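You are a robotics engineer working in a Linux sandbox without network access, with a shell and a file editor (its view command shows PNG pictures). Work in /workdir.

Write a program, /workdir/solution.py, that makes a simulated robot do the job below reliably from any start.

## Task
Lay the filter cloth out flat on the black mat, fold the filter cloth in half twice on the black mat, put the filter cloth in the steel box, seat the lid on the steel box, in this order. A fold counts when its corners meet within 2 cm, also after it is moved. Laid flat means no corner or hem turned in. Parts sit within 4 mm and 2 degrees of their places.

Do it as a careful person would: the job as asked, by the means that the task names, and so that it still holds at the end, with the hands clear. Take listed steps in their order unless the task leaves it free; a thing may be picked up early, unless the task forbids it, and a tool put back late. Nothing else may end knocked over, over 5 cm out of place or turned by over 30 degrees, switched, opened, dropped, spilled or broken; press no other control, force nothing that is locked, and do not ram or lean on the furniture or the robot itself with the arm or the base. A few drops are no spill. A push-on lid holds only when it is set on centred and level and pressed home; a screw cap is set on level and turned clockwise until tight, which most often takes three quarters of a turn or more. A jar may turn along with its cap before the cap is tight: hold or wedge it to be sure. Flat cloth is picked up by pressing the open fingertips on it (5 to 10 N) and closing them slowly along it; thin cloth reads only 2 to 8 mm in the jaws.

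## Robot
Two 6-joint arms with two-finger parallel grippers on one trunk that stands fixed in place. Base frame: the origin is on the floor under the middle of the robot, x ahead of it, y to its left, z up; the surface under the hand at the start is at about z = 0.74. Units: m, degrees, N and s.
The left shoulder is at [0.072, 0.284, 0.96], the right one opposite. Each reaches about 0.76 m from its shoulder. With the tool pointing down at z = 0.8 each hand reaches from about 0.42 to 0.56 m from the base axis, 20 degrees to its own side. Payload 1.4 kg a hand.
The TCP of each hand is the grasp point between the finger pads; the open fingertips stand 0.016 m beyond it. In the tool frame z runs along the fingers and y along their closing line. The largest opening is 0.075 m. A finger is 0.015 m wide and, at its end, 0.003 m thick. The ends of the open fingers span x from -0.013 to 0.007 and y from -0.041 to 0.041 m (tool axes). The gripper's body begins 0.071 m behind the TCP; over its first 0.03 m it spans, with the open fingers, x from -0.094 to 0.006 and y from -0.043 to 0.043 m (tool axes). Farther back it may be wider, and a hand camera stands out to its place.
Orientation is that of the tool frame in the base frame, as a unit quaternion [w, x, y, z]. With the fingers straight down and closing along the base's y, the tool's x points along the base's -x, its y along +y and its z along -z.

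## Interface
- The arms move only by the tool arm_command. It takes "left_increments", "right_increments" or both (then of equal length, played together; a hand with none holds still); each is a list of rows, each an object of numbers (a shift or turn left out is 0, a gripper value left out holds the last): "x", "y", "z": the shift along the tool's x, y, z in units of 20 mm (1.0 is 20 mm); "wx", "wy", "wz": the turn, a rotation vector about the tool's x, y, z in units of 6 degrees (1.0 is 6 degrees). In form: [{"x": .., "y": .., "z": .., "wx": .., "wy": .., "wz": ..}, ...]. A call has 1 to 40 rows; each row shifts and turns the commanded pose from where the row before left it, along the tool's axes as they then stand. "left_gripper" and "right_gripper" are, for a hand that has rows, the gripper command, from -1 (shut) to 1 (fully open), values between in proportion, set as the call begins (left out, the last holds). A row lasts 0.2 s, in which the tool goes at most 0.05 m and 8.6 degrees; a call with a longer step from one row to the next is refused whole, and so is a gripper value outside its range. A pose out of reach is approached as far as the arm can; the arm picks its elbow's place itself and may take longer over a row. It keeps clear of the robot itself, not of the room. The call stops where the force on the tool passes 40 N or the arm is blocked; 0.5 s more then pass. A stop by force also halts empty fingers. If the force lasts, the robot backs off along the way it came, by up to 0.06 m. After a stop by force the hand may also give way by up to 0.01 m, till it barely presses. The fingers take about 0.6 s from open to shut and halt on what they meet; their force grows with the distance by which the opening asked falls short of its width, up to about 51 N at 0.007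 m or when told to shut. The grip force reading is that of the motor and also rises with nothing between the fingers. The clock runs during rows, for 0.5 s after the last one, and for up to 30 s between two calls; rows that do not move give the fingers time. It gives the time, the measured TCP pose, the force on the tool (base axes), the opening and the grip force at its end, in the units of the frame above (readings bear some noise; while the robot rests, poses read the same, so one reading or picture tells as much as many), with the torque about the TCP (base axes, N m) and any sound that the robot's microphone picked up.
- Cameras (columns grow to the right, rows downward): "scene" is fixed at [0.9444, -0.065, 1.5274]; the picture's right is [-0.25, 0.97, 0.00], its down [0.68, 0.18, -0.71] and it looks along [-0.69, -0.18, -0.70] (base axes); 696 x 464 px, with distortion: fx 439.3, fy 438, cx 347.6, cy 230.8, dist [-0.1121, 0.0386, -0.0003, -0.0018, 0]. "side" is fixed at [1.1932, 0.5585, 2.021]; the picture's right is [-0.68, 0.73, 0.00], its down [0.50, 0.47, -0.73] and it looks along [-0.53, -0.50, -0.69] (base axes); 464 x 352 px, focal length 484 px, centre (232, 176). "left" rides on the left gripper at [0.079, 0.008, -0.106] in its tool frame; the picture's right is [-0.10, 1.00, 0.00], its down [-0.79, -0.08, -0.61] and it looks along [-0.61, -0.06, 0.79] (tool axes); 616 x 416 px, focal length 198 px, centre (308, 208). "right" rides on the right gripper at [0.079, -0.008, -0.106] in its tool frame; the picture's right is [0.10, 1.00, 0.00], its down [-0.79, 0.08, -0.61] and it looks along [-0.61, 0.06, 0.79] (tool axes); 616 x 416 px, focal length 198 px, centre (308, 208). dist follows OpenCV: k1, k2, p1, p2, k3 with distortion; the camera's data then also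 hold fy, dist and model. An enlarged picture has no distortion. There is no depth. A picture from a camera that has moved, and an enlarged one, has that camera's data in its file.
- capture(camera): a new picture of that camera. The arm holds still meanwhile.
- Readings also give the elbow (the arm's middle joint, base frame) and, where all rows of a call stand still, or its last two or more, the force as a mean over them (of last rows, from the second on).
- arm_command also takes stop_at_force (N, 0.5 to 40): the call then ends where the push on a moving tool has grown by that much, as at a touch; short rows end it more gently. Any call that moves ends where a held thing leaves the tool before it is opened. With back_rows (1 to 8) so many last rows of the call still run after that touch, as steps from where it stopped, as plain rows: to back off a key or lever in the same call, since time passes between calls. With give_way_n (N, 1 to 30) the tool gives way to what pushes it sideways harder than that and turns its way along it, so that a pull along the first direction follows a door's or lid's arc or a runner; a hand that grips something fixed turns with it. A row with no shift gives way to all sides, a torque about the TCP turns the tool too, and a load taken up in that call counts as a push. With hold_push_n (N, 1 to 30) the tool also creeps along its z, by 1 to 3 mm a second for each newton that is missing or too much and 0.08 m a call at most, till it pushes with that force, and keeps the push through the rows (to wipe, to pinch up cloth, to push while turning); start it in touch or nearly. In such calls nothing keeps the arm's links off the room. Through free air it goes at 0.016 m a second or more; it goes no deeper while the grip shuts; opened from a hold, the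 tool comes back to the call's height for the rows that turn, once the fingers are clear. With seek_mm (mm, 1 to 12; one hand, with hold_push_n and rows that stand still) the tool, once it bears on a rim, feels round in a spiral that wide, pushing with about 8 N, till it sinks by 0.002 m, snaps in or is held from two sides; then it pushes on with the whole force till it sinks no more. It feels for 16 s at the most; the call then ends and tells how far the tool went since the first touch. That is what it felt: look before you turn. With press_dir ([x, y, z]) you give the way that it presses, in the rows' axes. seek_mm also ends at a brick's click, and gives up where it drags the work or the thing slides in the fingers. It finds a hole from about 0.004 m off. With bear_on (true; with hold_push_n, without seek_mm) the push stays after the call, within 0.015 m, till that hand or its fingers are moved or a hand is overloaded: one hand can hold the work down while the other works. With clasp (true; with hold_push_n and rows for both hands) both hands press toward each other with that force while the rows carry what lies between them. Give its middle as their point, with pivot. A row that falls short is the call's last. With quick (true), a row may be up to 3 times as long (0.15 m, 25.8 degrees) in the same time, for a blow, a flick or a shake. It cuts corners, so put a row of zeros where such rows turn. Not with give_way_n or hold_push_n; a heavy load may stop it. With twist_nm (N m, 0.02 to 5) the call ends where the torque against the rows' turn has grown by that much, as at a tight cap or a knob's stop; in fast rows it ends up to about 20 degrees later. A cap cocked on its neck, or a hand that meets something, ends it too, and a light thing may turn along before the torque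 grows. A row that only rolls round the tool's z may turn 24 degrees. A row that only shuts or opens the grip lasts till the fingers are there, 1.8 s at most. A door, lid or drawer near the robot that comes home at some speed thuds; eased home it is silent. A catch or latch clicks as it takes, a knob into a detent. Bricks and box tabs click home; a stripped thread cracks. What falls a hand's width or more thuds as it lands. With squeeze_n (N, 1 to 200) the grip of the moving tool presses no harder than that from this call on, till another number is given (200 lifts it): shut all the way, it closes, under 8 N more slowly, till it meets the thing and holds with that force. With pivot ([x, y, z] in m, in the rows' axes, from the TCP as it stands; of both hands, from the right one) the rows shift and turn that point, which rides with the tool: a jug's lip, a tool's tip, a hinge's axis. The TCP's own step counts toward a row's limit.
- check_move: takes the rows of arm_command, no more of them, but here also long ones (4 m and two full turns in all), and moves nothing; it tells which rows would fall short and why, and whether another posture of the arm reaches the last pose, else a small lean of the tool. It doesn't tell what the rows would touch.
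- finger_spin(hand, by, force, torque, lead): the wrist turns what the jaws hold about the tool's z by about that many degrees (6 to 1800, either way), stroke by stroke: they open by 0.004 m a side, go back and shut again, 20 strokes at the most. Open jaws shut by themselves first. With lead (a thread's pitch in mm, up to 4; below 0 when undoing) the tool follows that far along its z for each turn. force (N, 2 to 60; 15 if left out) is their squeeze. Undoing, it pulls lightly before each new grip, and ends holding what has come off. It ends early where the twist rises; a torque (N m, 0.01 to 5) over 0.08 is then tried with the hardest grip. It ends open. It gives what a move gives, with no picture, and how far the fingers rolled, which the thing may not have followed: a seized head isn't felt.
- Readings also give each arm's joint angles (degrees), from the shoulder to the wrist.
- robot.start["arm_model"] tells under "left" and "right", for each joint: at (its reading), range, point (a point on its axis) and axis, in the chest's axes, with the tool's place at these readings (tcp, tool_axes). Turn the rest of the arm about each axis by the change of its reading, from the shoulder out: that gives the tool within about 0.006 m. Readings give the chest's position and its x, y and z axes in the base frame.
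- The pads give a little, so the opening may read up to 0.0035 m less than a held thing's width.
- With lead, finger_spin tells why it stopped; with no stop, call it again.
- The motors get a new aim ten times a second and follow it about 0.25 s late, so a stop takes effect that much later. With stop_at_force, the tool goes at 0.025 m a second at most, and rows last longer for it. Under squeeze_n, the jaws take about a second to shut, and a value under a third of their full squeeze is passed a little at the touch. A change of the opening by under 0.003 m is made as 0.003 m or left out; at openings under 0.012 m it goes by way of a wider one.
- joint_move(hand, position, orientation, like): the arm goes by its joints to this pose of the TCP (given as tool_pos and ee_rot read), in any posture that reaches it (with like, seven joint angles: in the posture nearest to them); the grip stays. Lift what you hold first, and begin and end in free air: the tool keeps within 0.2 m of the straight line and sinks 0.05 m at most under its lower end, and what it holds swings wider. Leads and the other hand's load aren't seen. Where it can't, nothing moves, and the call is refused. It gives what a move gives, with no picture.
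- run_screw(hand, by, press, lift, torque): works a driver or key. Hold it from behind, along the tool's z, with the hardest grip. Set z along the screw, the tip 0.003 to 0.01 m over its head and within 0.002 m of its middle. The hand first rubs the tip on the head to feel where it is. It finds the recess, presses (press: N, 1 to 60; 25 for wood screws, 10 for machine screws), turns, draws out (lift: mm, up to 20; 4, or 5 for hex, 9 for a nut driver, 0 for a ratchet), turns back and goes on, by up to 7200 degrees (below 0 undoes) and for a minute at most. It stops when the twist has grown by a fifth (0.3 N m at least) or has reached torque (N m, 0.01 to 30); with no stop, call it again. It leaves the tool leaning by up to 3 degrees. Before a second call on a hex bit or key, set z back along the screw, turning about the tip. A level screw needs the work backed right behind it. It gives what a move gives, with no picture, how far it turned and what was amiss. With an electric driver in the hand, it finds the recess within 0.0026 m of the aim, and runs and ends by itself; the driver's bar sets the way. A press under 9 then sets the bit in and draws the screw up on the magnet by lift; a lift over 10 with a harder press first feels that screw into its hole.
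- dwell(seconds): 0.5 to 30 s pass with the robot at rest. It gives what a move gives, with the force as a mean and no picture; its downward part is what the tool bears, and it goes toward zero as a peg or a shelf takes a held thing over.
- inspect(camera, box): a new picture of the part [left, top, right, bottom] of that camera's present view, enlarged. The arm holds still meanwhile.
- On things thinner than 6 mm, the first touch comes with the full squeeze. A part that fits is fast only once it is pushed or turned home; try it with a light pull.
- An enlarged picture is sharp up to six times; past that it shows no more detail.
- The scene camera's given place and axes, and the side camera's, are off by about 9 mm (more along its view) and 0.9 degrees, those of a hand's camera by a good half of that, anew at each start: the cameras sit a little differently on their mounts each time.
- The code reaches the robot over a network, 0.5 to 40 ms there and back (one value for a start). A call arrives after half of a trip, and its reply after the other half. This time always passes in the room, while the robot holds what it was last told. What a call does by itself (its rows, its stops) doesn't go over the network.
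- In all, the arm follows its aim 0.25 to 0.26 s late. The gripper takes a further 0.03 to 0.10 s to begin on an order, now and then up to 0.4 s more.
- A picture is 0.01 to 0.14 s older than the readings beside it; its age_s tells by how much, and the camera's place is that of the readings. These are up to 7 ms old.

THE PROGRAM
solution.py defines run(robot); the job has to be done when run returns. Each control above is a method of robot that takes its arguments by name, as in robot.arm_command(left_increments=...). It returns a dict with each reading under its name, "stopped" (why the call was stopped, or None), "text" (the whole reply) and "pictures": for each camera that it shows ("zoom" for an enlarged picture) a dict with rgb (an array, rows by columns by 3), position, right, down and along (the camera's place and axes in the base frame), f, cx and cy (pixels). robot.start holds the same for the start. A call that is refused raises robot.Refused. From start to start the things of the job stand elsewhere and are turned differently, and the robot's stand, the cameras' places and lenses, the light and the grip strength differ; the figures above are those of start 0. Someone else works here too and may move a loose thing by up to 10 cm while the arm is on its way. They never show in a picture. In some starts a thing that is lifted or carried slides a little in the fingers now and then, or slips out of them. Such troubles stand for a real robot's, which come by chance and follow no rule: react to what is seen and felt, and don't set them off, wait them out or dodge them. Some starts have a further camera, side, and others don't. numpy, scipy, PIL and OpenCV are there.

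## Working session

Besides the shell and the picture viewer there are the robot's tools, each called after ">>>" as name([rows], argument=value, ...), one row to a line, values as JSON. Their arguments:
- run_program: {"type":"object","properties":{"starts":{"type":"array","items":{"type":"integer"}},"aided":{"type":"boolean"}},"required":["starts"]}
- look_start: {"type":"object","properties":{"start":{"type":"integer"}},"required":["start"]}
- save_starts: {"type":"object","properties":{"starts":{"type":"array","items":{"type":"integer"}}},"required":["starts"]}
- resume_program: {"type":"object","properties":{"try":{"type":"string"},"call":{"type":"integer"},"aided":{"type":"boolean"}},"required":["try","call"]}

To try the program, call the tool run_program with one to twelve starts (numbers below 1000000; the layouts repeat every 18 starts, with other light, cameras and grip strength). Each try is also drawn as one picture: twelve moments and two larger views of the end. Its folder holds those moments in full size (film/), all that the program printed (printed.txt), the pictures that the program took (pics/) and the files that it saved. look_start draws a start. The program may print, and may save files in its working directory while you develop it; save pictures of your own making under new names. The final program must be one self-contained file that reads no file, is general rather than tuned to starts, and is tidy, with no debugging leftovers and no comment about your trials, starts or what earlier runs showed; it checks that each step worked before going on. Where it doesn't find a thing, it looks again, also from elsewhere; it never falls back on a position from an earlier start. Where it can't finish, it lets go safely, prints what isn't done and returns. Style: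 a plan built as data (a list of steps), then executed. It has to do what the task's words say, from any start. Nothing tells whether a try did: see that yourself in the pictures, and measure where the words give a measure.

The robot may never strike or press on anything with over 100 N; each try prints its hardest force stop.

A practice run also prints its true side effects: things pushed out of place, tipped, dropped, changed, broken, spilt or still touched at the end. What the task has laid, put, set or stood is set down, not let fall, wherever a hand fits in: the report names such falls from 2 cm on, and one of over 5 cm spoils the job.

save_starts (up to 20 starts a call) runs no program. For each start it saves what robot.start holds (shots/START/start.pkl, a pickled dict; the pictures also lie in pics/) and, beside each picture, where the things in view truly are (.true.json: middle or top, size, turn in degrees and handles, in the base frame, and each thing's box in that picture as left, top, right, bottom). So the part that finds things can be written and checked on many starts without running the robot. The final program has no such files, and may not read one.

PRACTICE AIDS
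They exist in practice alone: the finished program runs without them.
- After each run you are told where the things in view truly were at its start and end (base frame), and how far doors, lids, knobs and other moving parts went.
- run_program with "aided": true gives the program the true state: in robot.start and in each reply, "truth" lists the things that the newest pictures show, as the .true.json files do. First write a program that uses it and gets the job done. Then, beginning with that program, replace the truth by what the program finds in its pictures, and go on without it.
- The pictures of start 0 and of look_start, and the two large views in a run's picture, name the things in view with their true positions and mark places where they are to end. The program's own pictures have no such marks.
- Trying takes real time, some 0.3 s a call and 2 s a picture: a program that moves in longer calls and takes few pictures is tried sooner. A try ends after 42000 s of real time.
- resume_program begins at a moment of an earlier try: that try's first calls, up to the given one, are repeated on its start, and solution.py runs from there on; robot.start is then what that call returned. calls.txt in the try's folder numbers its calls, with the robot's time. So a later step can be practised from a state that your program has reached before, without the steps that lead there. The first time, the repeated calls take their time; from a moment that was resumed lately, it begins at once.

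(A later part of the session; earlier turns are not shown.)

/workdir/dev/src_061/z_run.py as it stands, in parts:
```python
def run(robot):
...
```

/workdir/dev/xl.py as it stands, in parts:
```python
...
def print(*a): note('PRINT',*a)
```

View /workdir/runs/061_start254/film.png

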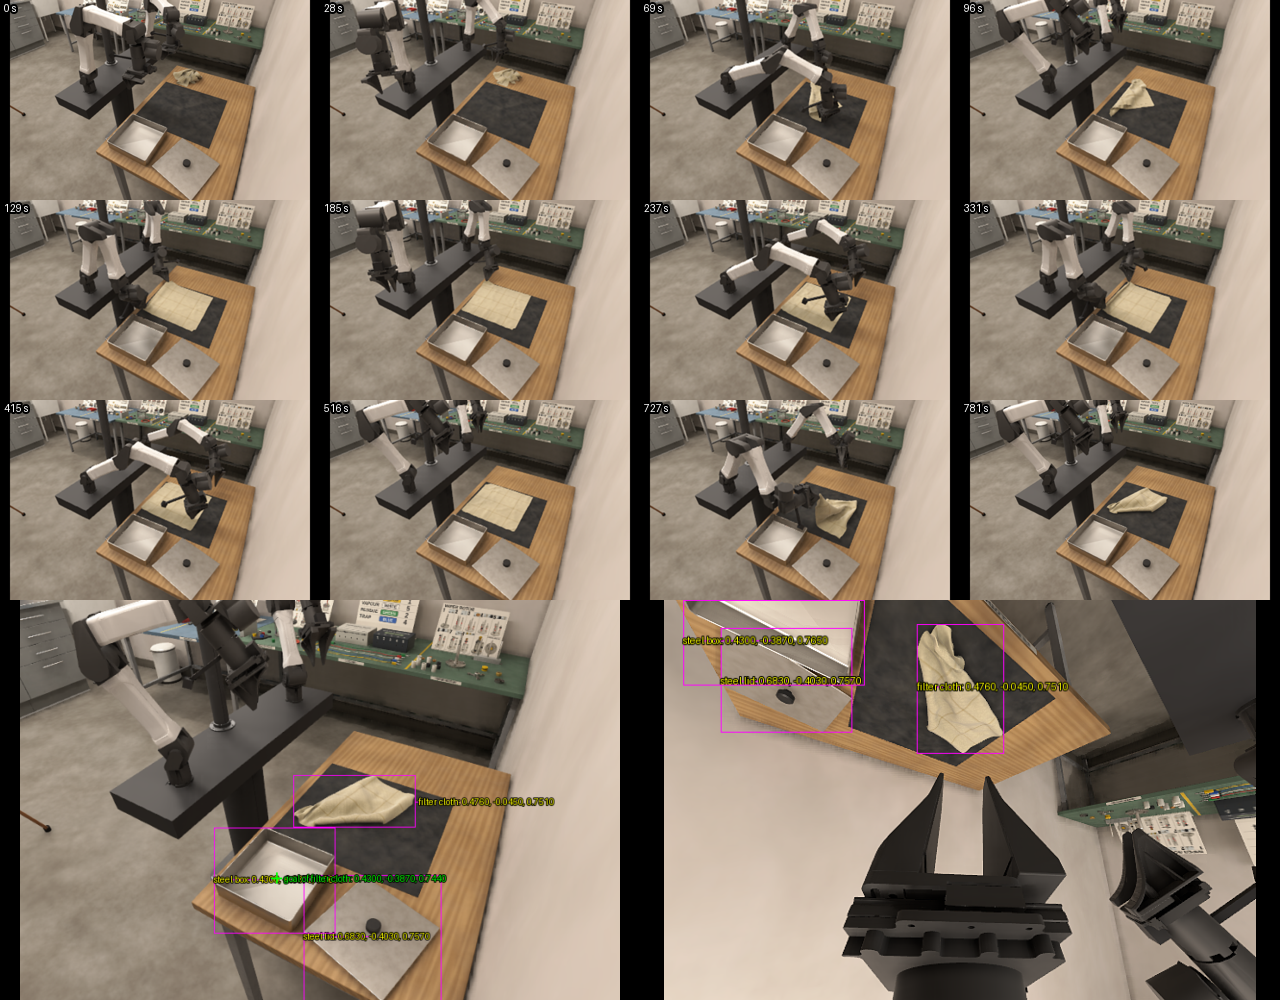

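View /workdir/runs/061_start256/film.png

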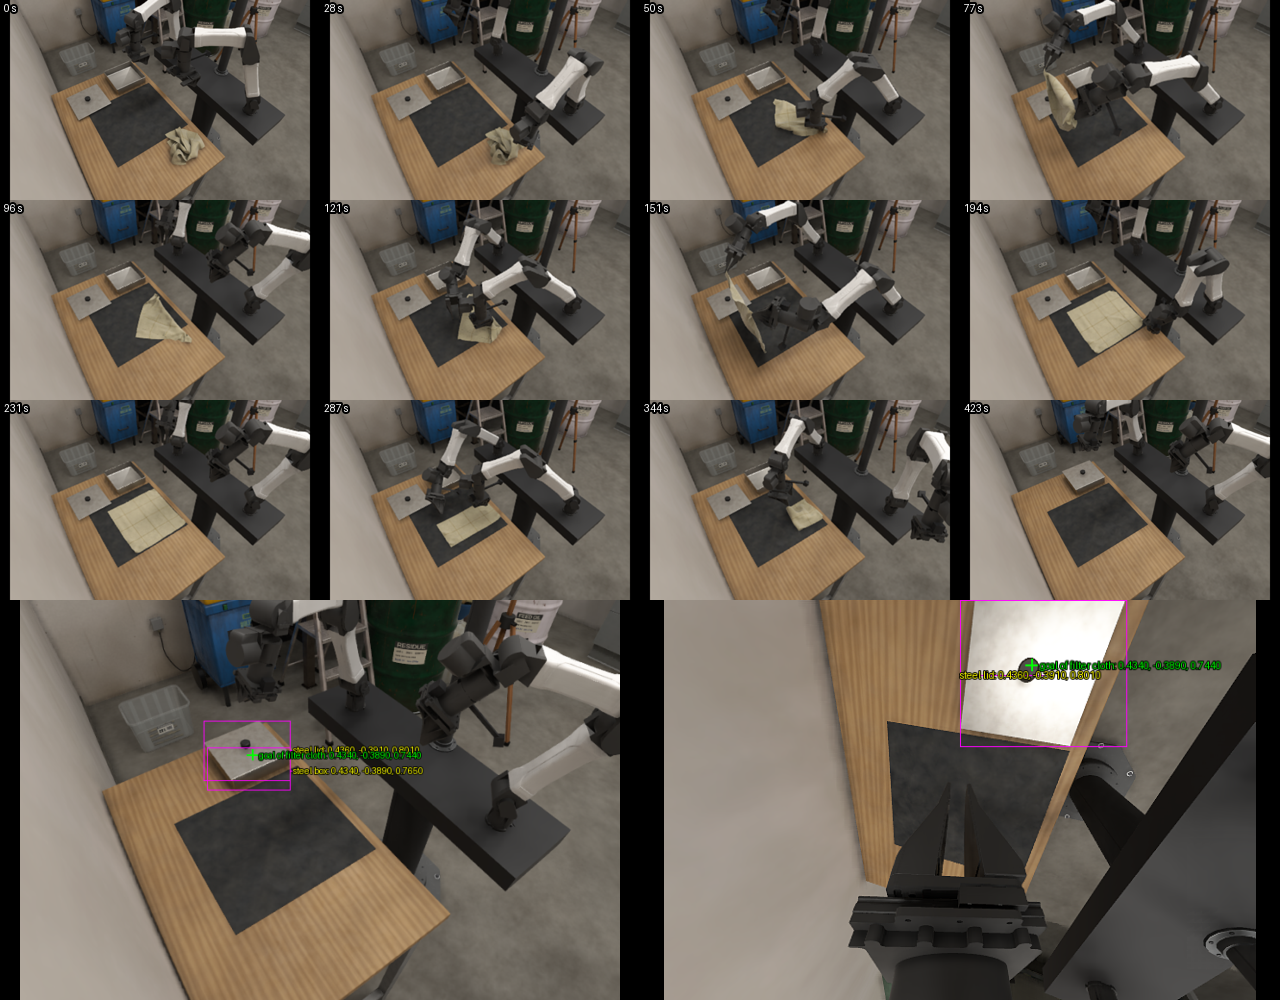

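View /workdir/runs/061_start258/film.png

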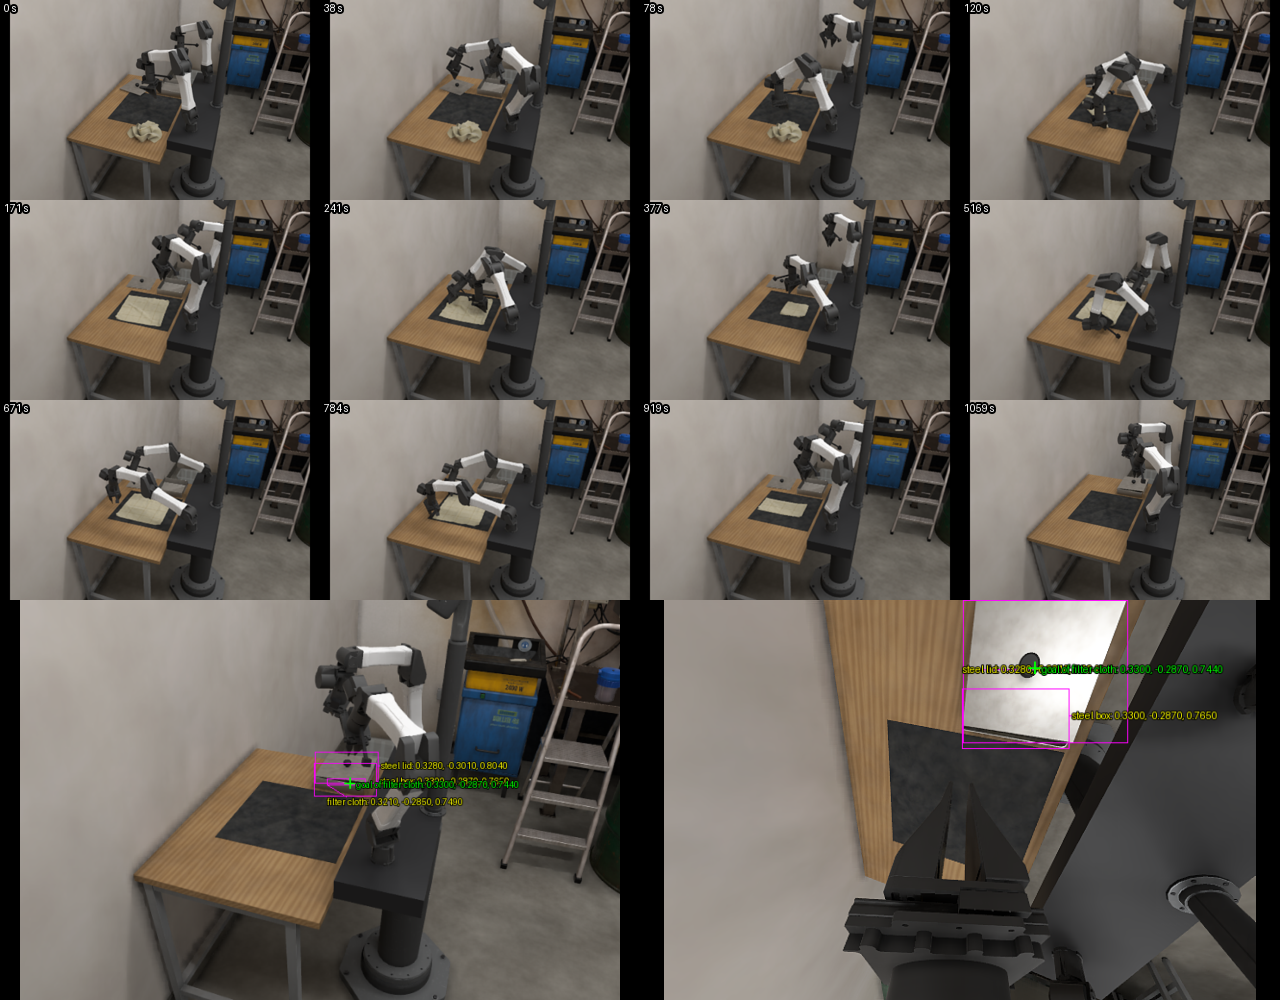

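```bash
cd /workdir; ls runs/061_start256/pics | head -30; head -60 runs/061_start256/calls.txt; cat dev/load.py; cat dev/sh2.py; cat dev/build.py
```

```text
000_left.json
000_left.png
000_right.json
000_right.png
000_scene.json
000_scene.png
000_side.json
000_side.png
002_left.json
002_left.png
003_right.json
003_right.png
006_left.json
006_left.png
007_right.json
007_right.png
009_left.json
009_left.png
010_right.json
010_right.png
013_left.json
013_left.png
014_right.json
014_right.png
016_zoom.json
016_zoom.png
017_zoom.json
017_zoom.png
018_left.json
018_left.png
1 3.2 s arm_command
2 3.3 s capture
3 3.4 s capture
4 6.1 s arm_command
5 6.1 s capture
6 6.2 s capture
7 9.7 s arm_command
8 9.7 s capture
9 9.8 s capture
10 12.8 s arm_command
11 12.9 s capture
12 13.0 s capture
13 15.7 s arm_command
14 15.8 s inspect
15 15.8 s inspect
16 15.8 s capture
17 15.9 s inspect
18 16.0 s capture
19 16.1 s inspect
20 21.0 s arm_command
21 21.0 s capture
22 21.1 s capture
23 21.3 s inspect
24 21.3 s inspect
25 21.4 s inspect
26 21.4 s inspect
27 27.8 s arm_command
28 27.9 s capture
29 29.7 s arm_command
30 30.8 s arm_command
31 32.2 s arm_command
32 33.1 s arm_command
33 35.8 s arm_command
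34 36.9 s arm_command
35 43.8 s arm_command
36 49.6 s arm_command
37 50.7 s arm_command
38 52.5 s arm_command
39 56.2 s arm_command
40 56.2 s capture
41 56.4 s capture
42 56.5 s inspect
43 56.6 s inspect
44 56.6 s inspect
45 56.7 s inspect
46 61.8 s arm_command
47 61.8 s capture
48 62.1 s capture
49 64.0 s arm_command
50 65.1 s arm_command
51 66.5 s arm_command
52 67.6 s arm_command
53 70.2 s arm_command
54 71.3 s arm_command
55 76.6 s arm_command
56 78.8 s arm_command
57 80.0 s arm_command
58 81.6 s arm_command
59 87.2 s arm_command
60 88.7 s arm_command
import sys,pickle,json,time,glob
for f in sorted(glob.glob('/workdir/src/[a-y]_*.py')): exec(compile(open(f).read(),f,'exec'))
np.set_printoptions(precision=3,suppress=True,linewidth=200)
class Log:
    """views of a logged run"""
    def __init__(s,name):
        s.D=pickle.load(open(f'/workdir/runs/{name}/log.pkl','rb')); s.log=s.D['log']; s.by={e['n']:e for e in s.log}
    def survey(s,n):
        k=min(k for k in s.D['states'] if k>=n); sv=Survey.__new__(Survey); sv.__dict__.update(pickle.loads(s.D['states'][k]['survey'])); sv.fixed={k:{**v,'rgb':np.zeros(v['rgb'],np.uint8)} for k,v in getattr(sv,'fixed',{}).items()}; return sv
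    def pics(s): return [(e['n'],e['name'],e['args']['camera']) for e in s.log if e['name'] in('capture','inspect')]
    def view(s,n,register=True):
        e=s.by[n]; cam=e['args']['camera']; p=dict(next(iter(e['reply']['pictures'].values())))
        p['rgb']=cv2.imdecode(np.frombuffer(p['rgb'],np.uint8),1)[:,:,::-1]
        sv=s.survey(n); v=sv.view(cam,p)
        if cam in HANDS and register:
            if e['name']=='capture': v.registered=sv.register(v)
            else:
                m=max(k for k,nm,c in s.pics() if k<n and nm=='capture' and c==cam); w=s.view(m); v.place,v.axes=w.place,w.axes
        v.hidden=s.rig(n,sv).hidden(v)
        return v
    def rig(s,n,sv=None):
        st=dict(s.D['start'])
        for e in s.log:
            if e['n']<=n: st.update({k:v for k,v in e['reply'].items() if k.startswith(('left_','right_'))})
        r=type('R',(),dict(start=st)); return Rig(r,sv or s.survey(n))
    def looks(s):
        'groups of pictures taken without a move between'
        out=[];cur=[]
        for e in s.log:
            if e['name'] in('capture','inspect'): cur.append(e['n'])
            elif cur: out.append(cur);cur=[]
        return out+([cur] if cur else [])
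    def rounds(s):
        return [ns for ns in s.looks() if s.by[ns[0]]['name']=='inspect' and s.by[ns[-1]]['name']=='capture' and len(ns)>=3]
    def corners(s,ns):
        T=next((t for t in map(s.truth,ns) if t),None); return None if T is None else s.to_mat(T['own_corners'])
    def truth(s,n,name='filter cloth'):
        T=s.by[n]['reply'].get('truth') or []; return next((t for t in T if t['name']==name),None)
    def to_mat(s,p):
        m=s.D['extra']['mat'] if s.D.get('extra') else next(t for t in s.D['start']['truth'] if t['name']=='black mat')
        return (np.array(p,float)-[m['top'][0],m['top'][1],0])@about_z(rad(m['yaw']+90))
def sheet(ims,cols,out='/workdir/dev/t.png',w=None):
    if w: ims=[cv2.resize(i,(w,int(round(w*i.shape[0]/i.shape[1]))),interpolation=cv2.INTER_AREA) for i in ims]
    H=max(i.shape[0] for i in ims); W=max(i.shape[1] for i in ims)
    ims=[np.pad(i,((0,H-i.shape[0]),(0,W-i.shape[1]),(0,0))) for i in ims]
    while len(ims)%cols: ims.append(np.zeros_like(ims[0]))
    cv2.imwrite(out,np.vstack([np.hstack(ims[k:k+cols]) for k in range(0,len(ims),cols)])[:,:,::-1])
def top(v,o=None,C=None,low=(-.26,-.24),high=(.24,.46),cs=True):
    g=TABLE_GRID; im=np.ascontiguousarray(g.draw(v,v.rgb,MAT_Z+.001).astype(np.uint8))
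    P=lambda p:tuple(int(round(k)) for k in g.cell(p)[::-1])
    if o is not None and len(o.points):
        cv2.polylines(im,[np.int32(np.round(g.cell(o.points)[:,::-1]))],True,(0,255,0),1)
        for c in (o.corners if cs else []):
            cv2.line(im,P(c.xy),P(c.xy+.02*c.inward),(0,255,255),1); cv2.putText(im,f'{c.doubt:.0f}',P(c.xy-.015*c.inward),0,.45,(255,255,0) if c.doubt<4 else (0,200,255))
    if C is not None:
        for i,p in enumerate(C): cv2.circle(im,P(p),4,(255,0,0),1)
    a,b=g.cell(low).astype(int),g.cell(high).astype(int)
    return np.ascontiguousarray(im[a[0]:b[0],a[1]:b[1]])
def cached(o):
    out=[]
    for d in pickle.load(open(f"/workdir/dev/fc/{o['run']}_{o['n']}.pkl",'rb')):
        v=View.__new__(View); v.__dict__.update(d); v.rgb=cv2.imdecode(v.rgb,1)[:,:,::-1]
        v.hidden=np.unpackbits(v.hidden)[:v.rgb.shape[0]*v.rgb.shape[1]].reshape(v.rgb.shape[:2])>0
        v.logs=np.log(cv2.GaussianBlur(v.rgb.astype(np.float32),(0,0),0.8)+4); out.append(v)
    return out
# sh2.py cols w run:n,a-b ... raw pictures from several runs (non-picture calls are skipped)
exec(open('/workdir/dev/load.py').read())
cols,w=int(sys.argv[1]),int(sys.argv[2]); ims=[]; L={}
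for a in sys.argv[3:]:
    run,ns=a.split(':'); G=L.setdefault(run,Log(run))
    for n in [k for p in ns.split(',') for k in range(int(p.split('-')[0]),int(p.split('-')[-1])+1)]:
        if not G.by[n]['reply'].get('pictures'): continue
        p=next(iter(G.by[n]['reply']['pictures'].values())); im=cv2.imdecode(np.frombuffer(p['rgb'],np.uint8),1)[:,:,::-1].copy()
        im=cv2.resize(im,(w,int(w*im.shape[0]/im.shape[1])),interpolation=cv2.INTER_AREA)[:int(w*.7)]
        cv2.putText(im,f"{run[4:]} {n} {G.by[n]['args']['camera']}",(4,16),0,.55,(0,255,255),2); ims.append(im)
sheet(ims,cols)
# build.py exp.py [run_dir call]...  -> dev solution ; build.py final -> final solution
import sys,glob,pickle,base64,zlib
src=''.join(open(f).read() for f in sorted(glob.glob('/workdir/src/[a-y]_*.py')))
if sys.argv[1]=='final':
    out=''.join(l for l in (src+open('/workdir/src/z_run.py').read()).splitlines(True) if not l.lstrip().startswith(('note(','stage(','stage_')))
else:
    res=None
    if len(sys.argv)>2:
        R=[]
        for run,n in zip(sys.argv[2::2],map(int,sys.argv[3::2])):
            D=pickle.load(open(f'/workdir/runs/{run}/log.pkl','rb'))
            st={k:v for k,v in D['start'].items() if k not in('pictures','text')}; T={t['name']:t for t in st.get('truth') or []}
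            for e in D['log']:
                if e['n']<=n: st.update({k:v for k,v in e['reply'].items() if k not in('pictures','text')}); T.update({t['name']:t for t in e['reply'].get('truth') or []})
            st['truth']=list(T.values())
            if 'mat' not in st: st['mat']=next((t for t in D['start'].get('truth',[]) if t['name']=='black mat'),None)
            R.append((n,D['states'][n],st))
        res=base64.b64encode(zlib.compress(pickle.dumps(R))).decode()
    out=src+open('/workdir/dev/harness.py').read()+f'RESUME={res!r}\n'+open('/workdir/dev/xl.py').read()+open('/workdir/dev/xc.py').read()+open('/workdir/dev/xs.py').read()+open(sys.argv[1]).read()
compile(out,'s','exec');open('/workdir/solution.py','w').write(out)
```

```bash
cd /workdir; cat > dev/sh3.py <<'E'
# sh3.py cols w run:a-b[:cams] ... pictures from pics/
import sys,glob,json,cv2,numpy as np,os
cols,w=int(sys.argv[1]),int(sys.argv[2]); ims=[]
for a in sys.argv[3:]:
    run,ns,*flt=a.split(':')
    T={int(l.split()[0]):l.split()[1] for l in open(f'/workdir/runs/{run}/calls.txt')}
    for n in [k for p in ns.split(',') for k in range(int(p.split('-')[0]),int(p.split('-')[-1])+1)]:
        for f in sorted(glob.glob(f'/workdir/runs/{run}/pics/{n:03d}_*.png')):
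            cam=os.path.basename(f)[:-4].split('_')[1]
            if flt and cam not in flt[0].split(','): continue
            im=cv2.imread(f); im=cv2.resize(im,(w,int(w*im.shape[0]/im.shape[1])),interpolation=cv2.INTER_AREA)[:int(w*.75)]
            cv2.putText(im,f"{run[-3:]} {n} {cam} {T.get(n)}",(4,16),0,.5,(0,255,255),2); ims.append(im)
H=max(i.shape[0] for i in ims); ims=[np.pad(i,((0,H-i.shape[0]),(0,0),(0,0))) for i in ims]
while len(ims)%cols: ims.append(np.zeros_like(ims[0]))
cv2.imwrite('/workdir/dev/t.png',np.vstack([np.hstack(ims[k:k+cols]) for k in range(0,len(ims),cols)])); print(len(ims))
E
ls runs/061_start256/pics | grep png | tail -110 | tr '\n' ' '; cat runs/061_start256/pics/016_zoom.json; sed -n 200,339p runs/061_start256/calls.txt | awk '{printf "%s:%s%s ",$1,$2,substr($4,1,1)}'
```

```text
148_zoom.png 149_zoom.png 150_zoom.png 151_zoom.png 152_zoom.png 153_zoom.png 154_zoom.png 155_zoom.png 156_zoom.png 157_zoom.png 159_left.png 172_left.png 173_right.png 174_zoom.png 175_zoom.png 176_zoom.png 177_zoom.png 178_zoom.png 179_zoom.png 180_zoom.png 181_zoom.png 182_zoom.png 183_zoom.png 184_zoom.png 185_zoom.png 186_zoom.png 188_zoom.png 189_zoom.png 190_zoom.png 191_zoom.png 192_zoom.png 193_zoom.png 194_zoom.png 196_right.png 209_left.png 210_right.png 211_zoom.png 212_zoom.png 213_zoom.png 214_zoom.png 215_zoom.png 216_zoom.png 217_zoom.png 218_zoom.png 219_zoom.png 220_zoom.png 221_zoom.png 222_zoom.png 223_zoom.png 224_zoom.png 225_zoom.png 226_zoom.png 227_zoom.png 228_zoom.png 229_zoom.png 230_zoom.png 232_right.png 237_right.png 244_left.png 248_left.png 252_left.png 273_left.png 274_right.png 275_zoom.png 276_zoom.png 277_zoom.png 278_zoom.png 281_left.png 282_right.png 290_left.png 295_zoom.png 296_zoom.png 298_zoom.png 299_zoom.png 303_left.png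 304_right.png 305_zoom.png 306_zoom.png 307_zoom.png 308_zoom.png 311_right.png 323_left.png 324_right.png 325_zoom.png 326_zoom.png 328_zoom.png 329_zoom.png 330_left.png 331_zoom.png 332_right.png 341_zoom.png 342_zoom.png 343_left.png 344_zoom.png 346_zoom.png 347_zoom.png 348_left.png 349_zoom.png 364_left.png 365_right.png 366_zoom.png 367_zoom.png 369_right.png 370_zoom.png 372_right.png 373_zoom.png 374_zoom.png 375_zoom.png 376_left.png 377_zoom.png {"position": [0.766, 0.5087, 1.6125], "right": [-0.8295, 0.5584, 0.0], "down": [0.4263, 0.6332, -0.646], "along": [-0.3608, -0.5359, -0.7633], "f": 918.3, "cx": 604.7, "cy": 230.2, "age_s": 0.035}200:235.3i 201:235.3i 202:235.4i 203:240.7a 204:240.8c 205:242.5a 206:243.7a 207:244.8a 208:244.9c 209:246.0a 210:249.2a 211:250.6a 212:253.2a 213:257.8a 214:257.8c 215:259.6a 216:260.8a 217:262.3a 218:262.3c 219:263.6a 220:264.7a 221:266.3a 222:266.3c 223:267.5a 224:271.0a 225:272.2a 226:275.8a 227:277.7a 228:282.2a 229:283.4a 230:285.1a 231:286.7a 232:288.0a 233:289.2a 234:290.6a 235:291.7a 236:292.8a 237:294.0a 238:295.1a 239:296.5a 240:300.1a 241:300.1c 242:300.3c 243:300.4i 244:300.4i 245:300.5i 246:300.5i 247:307.4a 248:307.4c 249:307.7c 250:309.8a 251:310.9a 252:312.1a 253:313.1a 254:315.9a 255:317.1a 256:320.4a 257:320.4c 258:325.0a 259:325.9a 260:326.9a 261:326.9i 262:326.9i 263:329.1a 264:329.1i 265:329.2i 266:331.3a 267:333.4a 268:337.9a 269:337.9c 270:338.0c 271:338.2i 272:338.2i 273:338.3i 274:338.3i 275:344.2a 276:344.2c 277:346.0a 278:347.2a 279:348.5a 280:349.5a 281:355.8a 282:357.0a 283:365.1a 284:366.2a 285:368.1a 286:373.2a 287:373.2c 288:373.3c 289:373.4i 290:373.5i 291:378.7a 292:378.8i 293:378.8i 294:378.8c 295:378.9i 296:379.0c 297:381.7a 298:382.7a 299:383.8a 300:385.6a 301:386.5a 302:388.5a 303:390.6a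 304:390.6i 305:390.7i 306:390.7c 307:390.8i 308:394.1a 309:394.1i 310:394.2i 311:394.2c 312:394.3i 313:395.7a 314:396.7a 315:398.0a 316:398.9a 317:401.1a 318:402.5a 319:403.6a 320:405.2a 321:406.5a 322:408.5a 323:409.8a 324:411.4a 325:414.2a 326:414.2c 327:414.3c 328:414.4i 329:414.5i 330:421.1a 331:421.1c 332:421.2i 333:422.8a 334:422.8c 335:422.9i 336:423.0i 337:423.0i 338:423.1c 339:423.2i 
```

```bash
cd /workdir; cat src/g_cloth_hands.py
```

```text
# ---------------------------------------------------------------- handling the cloth

CLOTH_SIDE = 0.318
LAYER = 0.002
SCOOP_OPENINGS = {1: 0.034, 2: 0.04}
SCOOP_STEPS = {1: 0.0013, 2: 0.0024}
SCOOP_LEADS = {1: 0.0, 2: 0.008}
SCOOP_DEPTH = 0.62
JAW_SPEED = 0.026
PRESS_FORCE = 2.0
HOVER = 0.09
HOLDING = 0.0011
DOUBLED = 0.00205


def side_of(hand):
    return 1 if hand.name == 'left' else -1


def upright(hand, tip, facing=None, tilt=0.0):
    """Joint angles for this place with the fingers pointing down as nearly as they can, facing so or as now."""
    way = hand.outward(tip)
    roll = np.clip(hand.q[5] if facing is None else facing - way, JOINT_LOW[5], JOINT_HIGH[5])
    guess = np.r_[hand.joints(tip, grip_axes(way, tilt))[:5], roll]
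    return hand.reach(tip, grip_axes(way + roll, tilt, way), guess, np.r_[left_of(direction(way)), 0])


def watch_pose(hand, xy):
    """A pose high by the shoulder from which the hand's camera sees this place clear of the fingers."""
    way, far = hand.outward(xy), norm(xy - hand.foot[:2])
    tilt = np.clip(np.arctan2(far - 0.13, 0.45) - rad(8), rad(12), rad(45))
    return upright(hand, at(hand.foot[:2] + 0.24 * direction(way), 0.33), way, tilt)


def park_pose(hand):
    """A pose off to the arm's own side, out of the other's way and of the cameras' view."""
    way = hand.outward((0, 0)) / 4 + side_of(hand) * rad(55)
    return upright(hand, at(hand.foot[:2] + 0.27 * direction(way), 0.3), way, rad(20))


def tipped(toward, angle):
    """The turn that tips this level direction downward."""
    return turn(np.r_[left_of(toward), 0] * angle)


class Scoop:
    """A grasp in which one finger holds the cloth down and the other sweeps a corner over the mat up against it."""

    press, aims, across, thinnest = 3.0, 2, 0.0, HOLDING
    margin, narrowest, slide, parallax = 0.006, 0.014, 0.85, 0.0025

    def __init__(self, hand, xy, bisector, layers, swing, side, least_tilt):
        self.hand, self.bisector, self.least_tilt, self.swing = hand, bisector, least_tilt, swing
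        self.opening, self.step, self.lead = SCOOP_OPENINGS[layers], SCOOP_STEPS[layers], SCOOP_LEADS[layers]
        self.inward = direction(heading(bisector) + self.across + swing)
        self.facing = hand.outward(xy) + wrap(heading(self.inward) + side * np.pi / 2 - hand.outward(xy))
        self.aim_at(xy)

    def aim_at(self, xy):
        """Take this as the place to be grasped, and tilt the fingers until the arm has room to spare there."""
        self.xy = xy
        for tilt in np.arange(self.least_tilt, rad(49), rad(2)):
            elbow = self.tilt_by(tilt)
            if self.possible and elbow > ELBOW_SPARE + np.interp(tilt, rad([38, 44]), [rad(5), 0]):
                break
        self.possible = self.possible and self.clearance() > 0.004
        self.balls = self.hand.balls(self.q)
        self.cost = (self.tilt / rad(30)) ** 2 + (self.swing / rad(25)) ** 2

    def tilt_by(self, tilt):
        """Grasp with the fingers so tilted; how far the elbow is still bent then."""
        hand, self.tilt, self.axes = self.hand, tilt, grip_axes(self.facing, tilt)
        self.place()
        self.q = hand.joints(at(self.middle), self.leaning(0))
        lifted = hand.joints(at(self.pinch, 0.015), self.leaning(1))
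        self.possible = hand.can_take(self.q) and joint_room(lifted) > rad(2)
        return min(self.q[2], lifted[2])

    def clearance(self):
        """How far the open fingers stay from the things on the table."""
        fingers = self.hand.fingers(self.q, self.opening)
        return min((thing.gaps(fingers).min() for thing in self.hand.obstacles.values()), default=np.inf)

    def place(self):
        """Set where the open fingers come down, and where they meet."""
        heel = min(self.tilt / rad(12), 1) * 0.008 * direction(self.facing)
        self.middle = (self.xy + heel + self.inward * (self.opening / 2 - self.margin)
                       + self.opening / 2 * (self.bisector - self.inward * (self.inward @ self.bisector)))
        self.pinch = self.middle + self.opening / 2 * self.inward

    @property
    def home(self):
        """Where the shut jaws put the corner back as it lay."""
        return self.xy + SCOOP_DEPTH * self.opening * self.bisector

    def leaning(self, shut):
        """Axes that keep the outer finger on the mat and the inner one on the cloth when the jaws are so far shut."""
        return tipped(self.inward, -self.step / max((1 - shut) * self.opening, self.narrowest)) @ self.axes

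    def pose(self, height, xy=None, shut=0.0):
        drop = self.step * min((1 - shut) * self.opening / self.narrowest, 1)
        tip = at(self.middle if xy is None else xy, height + 0.005 * np.sin(self.tilt) + drop / 2)
        return self.hand.reach(tip, self.leaning(shut), self.q, self.axes[:, 1])

    def sighted(self, view, within):
        """Where a view from close by shows the place to be taken; None if it is not there."""
        outline = cloth_outline([view])
        if not len(outline.points):
            return None
        corners = [corner.handle for corner in outline.corners if corner.inward @ self.bisector > 0.3]
        places = sorted(corners, key=lambda xy: norm(xy - self.xy)) + [outline.points[outline.nearest(self.xy)]]
        return next((xy for xy in places if norm(xy - self.xy) < within), None)

    def aimed(self, view, within):
        """Aim anew by a view from close by, which shows a tip that stands up farther off than it is."""
        xy, away = self.sighted(view, within), left_of(self.bisector)
        away = away if away @ direction(self.facing) > 0 else -away
        if xy is None:
            return False
        tilt = self.tilt
        self.aim_at(xy - max((xy - self.xy) @ away - self.parallax, 0) * away)
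        if not self.hand.can_take(self.q):
            self.tilt_by(tilt)
            self.q = self.hand.reach(at(self.middle), self.leaning(0))
        return norm(self.hand.pose(self.q)[0] - at(self.middle)) < 0.005 and self.clearance() > 0

    def miss(self):
        return self.hand.tip[:2] - self.middle

    def amiss(self, rig):
        return not -0.007 < self.miss() @ self.inward < 0.004 or norm(self.miss()) > 0.008

    def sweeping(self, shares):
        """Joint aims with which the sticking joints slide the fingers to their meeting place, as the jaws shut so far."""
        hand, start = self.hand, self.hand.tip[:2]
        path = np.array([self.pose(-0.003, start + shut * (self.pinch - start), shut) for shut in shares])
        moves, usual = path[-1] - path[0], stiction(hand.q)
        ways = np.where(np.abs(moves) > rad(0.5), np.sign(moves), np.sign(hand.aim - hand.q))
        pull = hand.bearing(np.r_[self.inward, 0])
        pull = pull * self.lead / norm(hand.pose(hand.q + pull)[0] - hand.tip)
        hand.goal, hand.load = path[-1], hand.load + pull
        return list(path + hand.load + ways * usual * np.where(ways * hand.load < 0, self.slide, 1))

    def lifting(self, stops):
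        """Joint angles for stops that are so far inward of the pinch, so high, and point so far toward the cloth."""
        route = [self.hand.q]
        for inward, height, lean in stops:
            route.append(self.hand.reach(at(self.pinch + inward * self.bisector, height),
                                         tipped(self.bisector, -rad(lean)) @ self.axes, route[-1], self.axes[:, 0]))
        return route[1:]

    def hem(self, toward):
        """The heading of the corner's hem that runs more nearly that way."""
        angle = wrap(heading(toward) - heading(self.bisector))
        return heading(toward) - angle + np.copysign(np.pi / 4, angle)

    def carrying(self, hem, yaw, over, bend):
        """Axes that keep a line of this heading level, the cloth yawed, turned over about it and bent at the tips."""
        body = left_of(direction(hem)) * np.sign(left_of(direction(hem)) @ self.bisector)
        return about_z(yaw) @ tipped(body, over) @ tipped(self.inward, bend - np.pi / 2) @ self.axes


class TipScoop(Scoop):
    """A scoop of a square corner whose tip is turned in."""

    def sighted(self, view, within):
        outline = cloth_outline([view])
        corner = outline.square_corner(outline.nearest(self.xy)) if len(outline.points) > 200 else None
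        if corner and corner.doubt < 20 and norm(corner.handle - self.xy) < within:
            return corner.handle
        return super().sighted(view, within)


class EdgeScoop(Scoop):
    """A scoop of a place on the cloth's edge, the bisector standing square to it."""

    def sighted(self, view, within):
        outline = cloth_outline([view])
        xy = outline.crossing(self.xy, self.bisector) if len(outline.points) else None
        return xy if xy is not None and norm(xy - self.xy) < within else None


class Pinch(Scoop):
    """A grasp in which both fingers press on the cloth, either side of the bisector, and gather it up."""

    press, aims, across, inset, parallax = 7.0, 1, np.pi / 2, 0.05, np.inf

    def place(self):
        self.middle = self.pinch = self.xy + self.inset * self.bisector
        self.step = 0.0


class LinePinch(Pinch, EdgeScoop):
    """A pinch at the end of a printed line."""

    aims, inset = 4, 0.018

    def amiss(self, rig):
        """Whether the fingertips, where they have come down, are off the edge or off the line between them."""
        across, tip = left_of(self.bisector), self.hand.tip
        line = printed_line([rig.glance(self.hand)], tip[:2], self.bisector, (0.0, 0.02), tip[2] - MAT_Z, 0.009)
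        note('   line', self.hand.name[0], None if line is None else np.array([(line - self.xy) @ across, (tip[:2] - line) @ across]))
        if line is not None:
            self.xy = self.xy + ((line - self.xy) @ across) * across
            self.place()
        return not -0.007 < self.miss() @ self.bisector < 0.004 or abs(self.miss() @ across) > 0.0015


class Straddle(Pinch):
    """A grasp in which the fingers stand on the mat, either side of a corner, and gather all its layers."""

    press, aims, inset = 4.0, 2, 0.02

    def place(self):
        super().place()
        self.opening = OPEN

    def amiss(self, rig):
        return norm(self.miss()) > 0.005


class Stroke(Scoop):
    """A press on the top layer, from which the fingertips draw it along the bisector."""

    press, aims = 2.0, 1

    def place(self):
        self.middle = self.pinch = self.xy
        self.opening, self.step, self.lead = 0.018, 0.0, 0.0

    def draw(self, rig, length):
        """Aim farther and farther along, until the fingertips have slid so far; then lift them."""
        hand, start, ahead = self.hand, self.hand.tip[:2], length
        while (left := length - (hand.tip[:2] - start) @ self.bisector) > 0.0015 and ahead < length + 0.03:
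            self.pinch, ahead = start + ahead * self.bisector, ahead + max(0.6 * left, 0.002)
            rig.command({hand: list(np.linspace(hand.aim, self.sweeping([0, 1])[-1], 4)[1:])})
            note('   drawn', np.array([(hand.tip[:2] - start) @ self.bisector, (hand.tip[:2] - start) @ left_of(self.bisector), hand.tip[2] - MAT_Z]))
        rig.line({hand: [self.pose(0.04, hand.tip[:2])]}, speed=0.08)


def scoop_options(hand, corner, layers=1, tilts=(0,), swings=(0, 15, -15, 30, -30), kind=Scoop):
    """The scoops of this corner that the hand can make, the easiest first."""
    options = [kind(hand, corner.xy, corner.inward, layers, rad(swing), side, rad(tilt))
               for swing in swings for side in (1, -1) for tilt in tilts]
    return sorted((scoop for scoop in options if scoop.possible), key=lambda scoop: scoop.cost)


def touch_down(rig, scoops):
    """Set the open fingertips on their places, again where they miss."""
    rig.line({s.hand: [s.pose(0.024)] for s in scoops}, rows=3)
    astray, leads = scoops, dict.fromkeys(scoops, 0.0)
    for left in reversed(range(scoops[0].aims)):
        rig.line({s.hand: [s.pose(0.009, s.middle + leads[s])] for s in astray}, rows=2)
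        rig.line({s.hand: [s.pose(-0.003, s.middle + leads[s])] for s in astray}, speed=0.02,
                 loads={s.hand: s.hand.bearing(-s.press * UP) for s in astray})
        note(' miss', *[np.array([s.miss() @ s.bisector, s.miss() @ left_of(s.bisector)]) for s in astray])
        astray = [s for s in astray if s.amiss(rig)]
        if not left or not astray:
            break
        leads = {s: leads[s] - 0.7 * s.miss() for s in astray}
        rig.line({s.hand: [s.pose(0.02, s.middle + leads[s])] for s in astray}, rows=2)


def sweep(rig, scoops):
    """Shut the jaws slowly while each hand follows the place where its fingers are to meet."""
    closed = JAW_SPEED * ROW_TIME * np.arange(max(s.opening for s in scoops) / JAW_SPEED / ROW_TIME + 2)
    aims = {s.hand: s.sweeping(np.minimum(closed / s.opening, 1)) for s in scoops}
    rig.command({hand: list(np.linspace(hand.aim, path[0], 3)[1:]) for hand, path in aims.items()})
    stage_scoop('ready', scoops)
    rig.command({hand: path[1:] for hand, path in aims.items()}, **rig.set_jaws(dict.fromkeys(aims, 0.0)), squeeze_n=30)
    if max(hand.width for hand in aims) > 0.006:
        rig.rest(0.5)
    note('  swept', *[f'w{s.hand.width * 1e4:.0f} lag {(s.pinch - s.hand.tip[:2]) @ s.inward * 1e3:.0f} z{(s.hand.tip[2] - MAT_Z) * 1e3:.1f}' for s in scoops])
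    stage_scoop('shut', scoops)
    for scoop in scoops:
        scoop.pinch = scoop.hand.tip[:2]
    rig.line({s.hand: [s.pose(0.016, s.pinch, 1)] for s in scoops}, speed=0.1)


def take(rig, scoops, within=0.025):
    """Look closely, set the open fingers down and sweep the cloth up; whether all hands hold it."""
    idle = {hand: park_pose(hand) for hand in rig.hands if all(s.hand is not hand for s in scoops) and hand.opening}
    for tried, steeper in enumerate((1.0, 1.4, 0.5)):
        if not rig.travel({s.hand: s.pose(HOVER) for s in scoops} | idle, openings={s.hand: s.opening for s in scoops}):
            return False
        idle = {}
        for scoop in scoops:
            scoop.step *= steeper
            if not scoop.aimed(rig.look(scoop.hand.name), within + 0.01 * tried):
                note('aim failed')
                return False
        touch_down(rig, scoops)
        note(*[f'press {s.hand.name[0]} {(s.xy * 1e3).round()} in {np.degrees(heading(s.inward)):.0f} face {np.degrees(s.facing):.0f} tilt {np.degrees(s.tilt):.0f} z{(s.hand.tip[2] - MAT_Z) * 1e3:.0f} off {s.miss() @ s.bisector * 1e3:.0f},{s.miss() @ left_of(s.bisector) * 1e3:.0f} step {s.step * 1e3:.1f} |' for s in scoops])
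        stage_scoop('down', scoops)
        sweep(rig, scoops)
        stage_scoop('held', scoops)
        scoops = [s for s in scoops if s.hand.width < s.thinnest]
        if not scoops:
            return True
        rig.line({s.hand: [s.pose(0.008, s.home, 1)] for s in scoops}, speed=0.05)
        let_go(rig, [scoop.hand for scoop in scoops])
    return False


def left_behind(rig, scoop, beyond):
    """Whether a layer sticks out so far beyond the outer finger, now that the hand has lifted the corner."""
    view, (tip, axes) = rig.glance(scoop.hand), scoop.hand.pose()
    outer = -axes[:, 1] * np.sign(scoop.axes[:2, 1] @ scoop.inward)
    edge = largest_patch(cloth_pixels(view))[0][:, ::-1]
    stage_left(scoop, ((view.rays(edge) - unit(tip - view.place)) @ outer).max(initial=0))
    return ((view.rays(edge) - unit(tip - view.place)) @ outer > beyond).sum() > 5


def lay_back(rig, scoops):
    """Put scooped corners back where they lay."""
    rig.line({s.hand: [s.pose(0.035, s.pinch, 1), s.pose(0.01, s.home, 1)] for s in scoops}, speed=0.1)
    let_go(rig, [scoop.hand for scoop in scoops])


def let_go(rig, hands, opening=0.018):
    """Open the fingers a little and draw them back off the cloth."""
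    rig.grip(dict.fromkeys(hands, opening), rows=2)
    routes = {}
    for hand in hands:
        tip, axes = hand.pose()
        routes[hand] = [hand.reach(tip - back * axes[:, 2] + up * UP, axes, hand.q)
                        for back, up in ((0.024, 0.006), (0.04, 0.03))]
    rig.line(routes, speed=0.12)


def pinch_anywhere(rig, outline):
    """Pinch the cloth up where it is deepest and a hand gets at it; that hand, or None."""
    depth = cv2.distanceTransform(np.uint8(outline.mask), cv2.DIST_L2, 3)[::12, ::12]
    cells = np.argwhere(depth > 8)
    for xy in TABLE_GRID.place(12 * cells[np.argsort(-depth[tuple(cells.T)])])[:80]:
        hand = min(rig.hands, key=lambda hand: norm(xy - hand.foot[:2]))
        low, high = (upright(hand, at(xy, height), hand.outward(xy)) for height in (0.002, 0.12))
        clear = all(thing.gaps(hand.fingers(low, 0.04)).min() > 0.006 for thing in rig.obstacles.values())
        if clear and not rig.obstacles['lid'].outside(xy) < 0 and norm(hand.pose(low)[0] - at(xy)) < 0.006:
            rig.travel({hand: high, rig.other(hand): park_pose(rig.other(hand))}, openings={hand: 0.04})
            rig.line({hand: [upright(hand, at(xy, 0.03))]}, speed=0.12)
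            rig.line({hand: [low]}, speed=0.03, loads={hand: hand.bearing(-PRESS_FORCE * UP, low)})
            rig.grip({hand: 0.0}, rows=9, squeeze_n=30)
            rig.line({hand: [high]}, speed=0.12)
            return hand if hand.width > HOLDING else None
    return None


def put_down(rig):
    """Lower whatever the hands still hold to just over the mat, and let it go."""
    for hand in rig.hands:
        if hand.opening == 0 and hand.width > HOLDING and hand.tip[2] > MAT_Z + 0.04:
            side = side_of(hand)
            place = np.clip(hand.tip[:2] * [1, side], [-0.12, 0.08], [0.05, 0.14]) * [1, side]
            rig.line({hand: [upright(hand, at(place, 0.015))]}, speed=0.15)
        if hand.opening == 0:
            let_go(rig, [hand], 0.03)
```

```bash
cd /workdir; python3 dev/sh3.py 4 400 061_start256:273-332
```

```text
32
```

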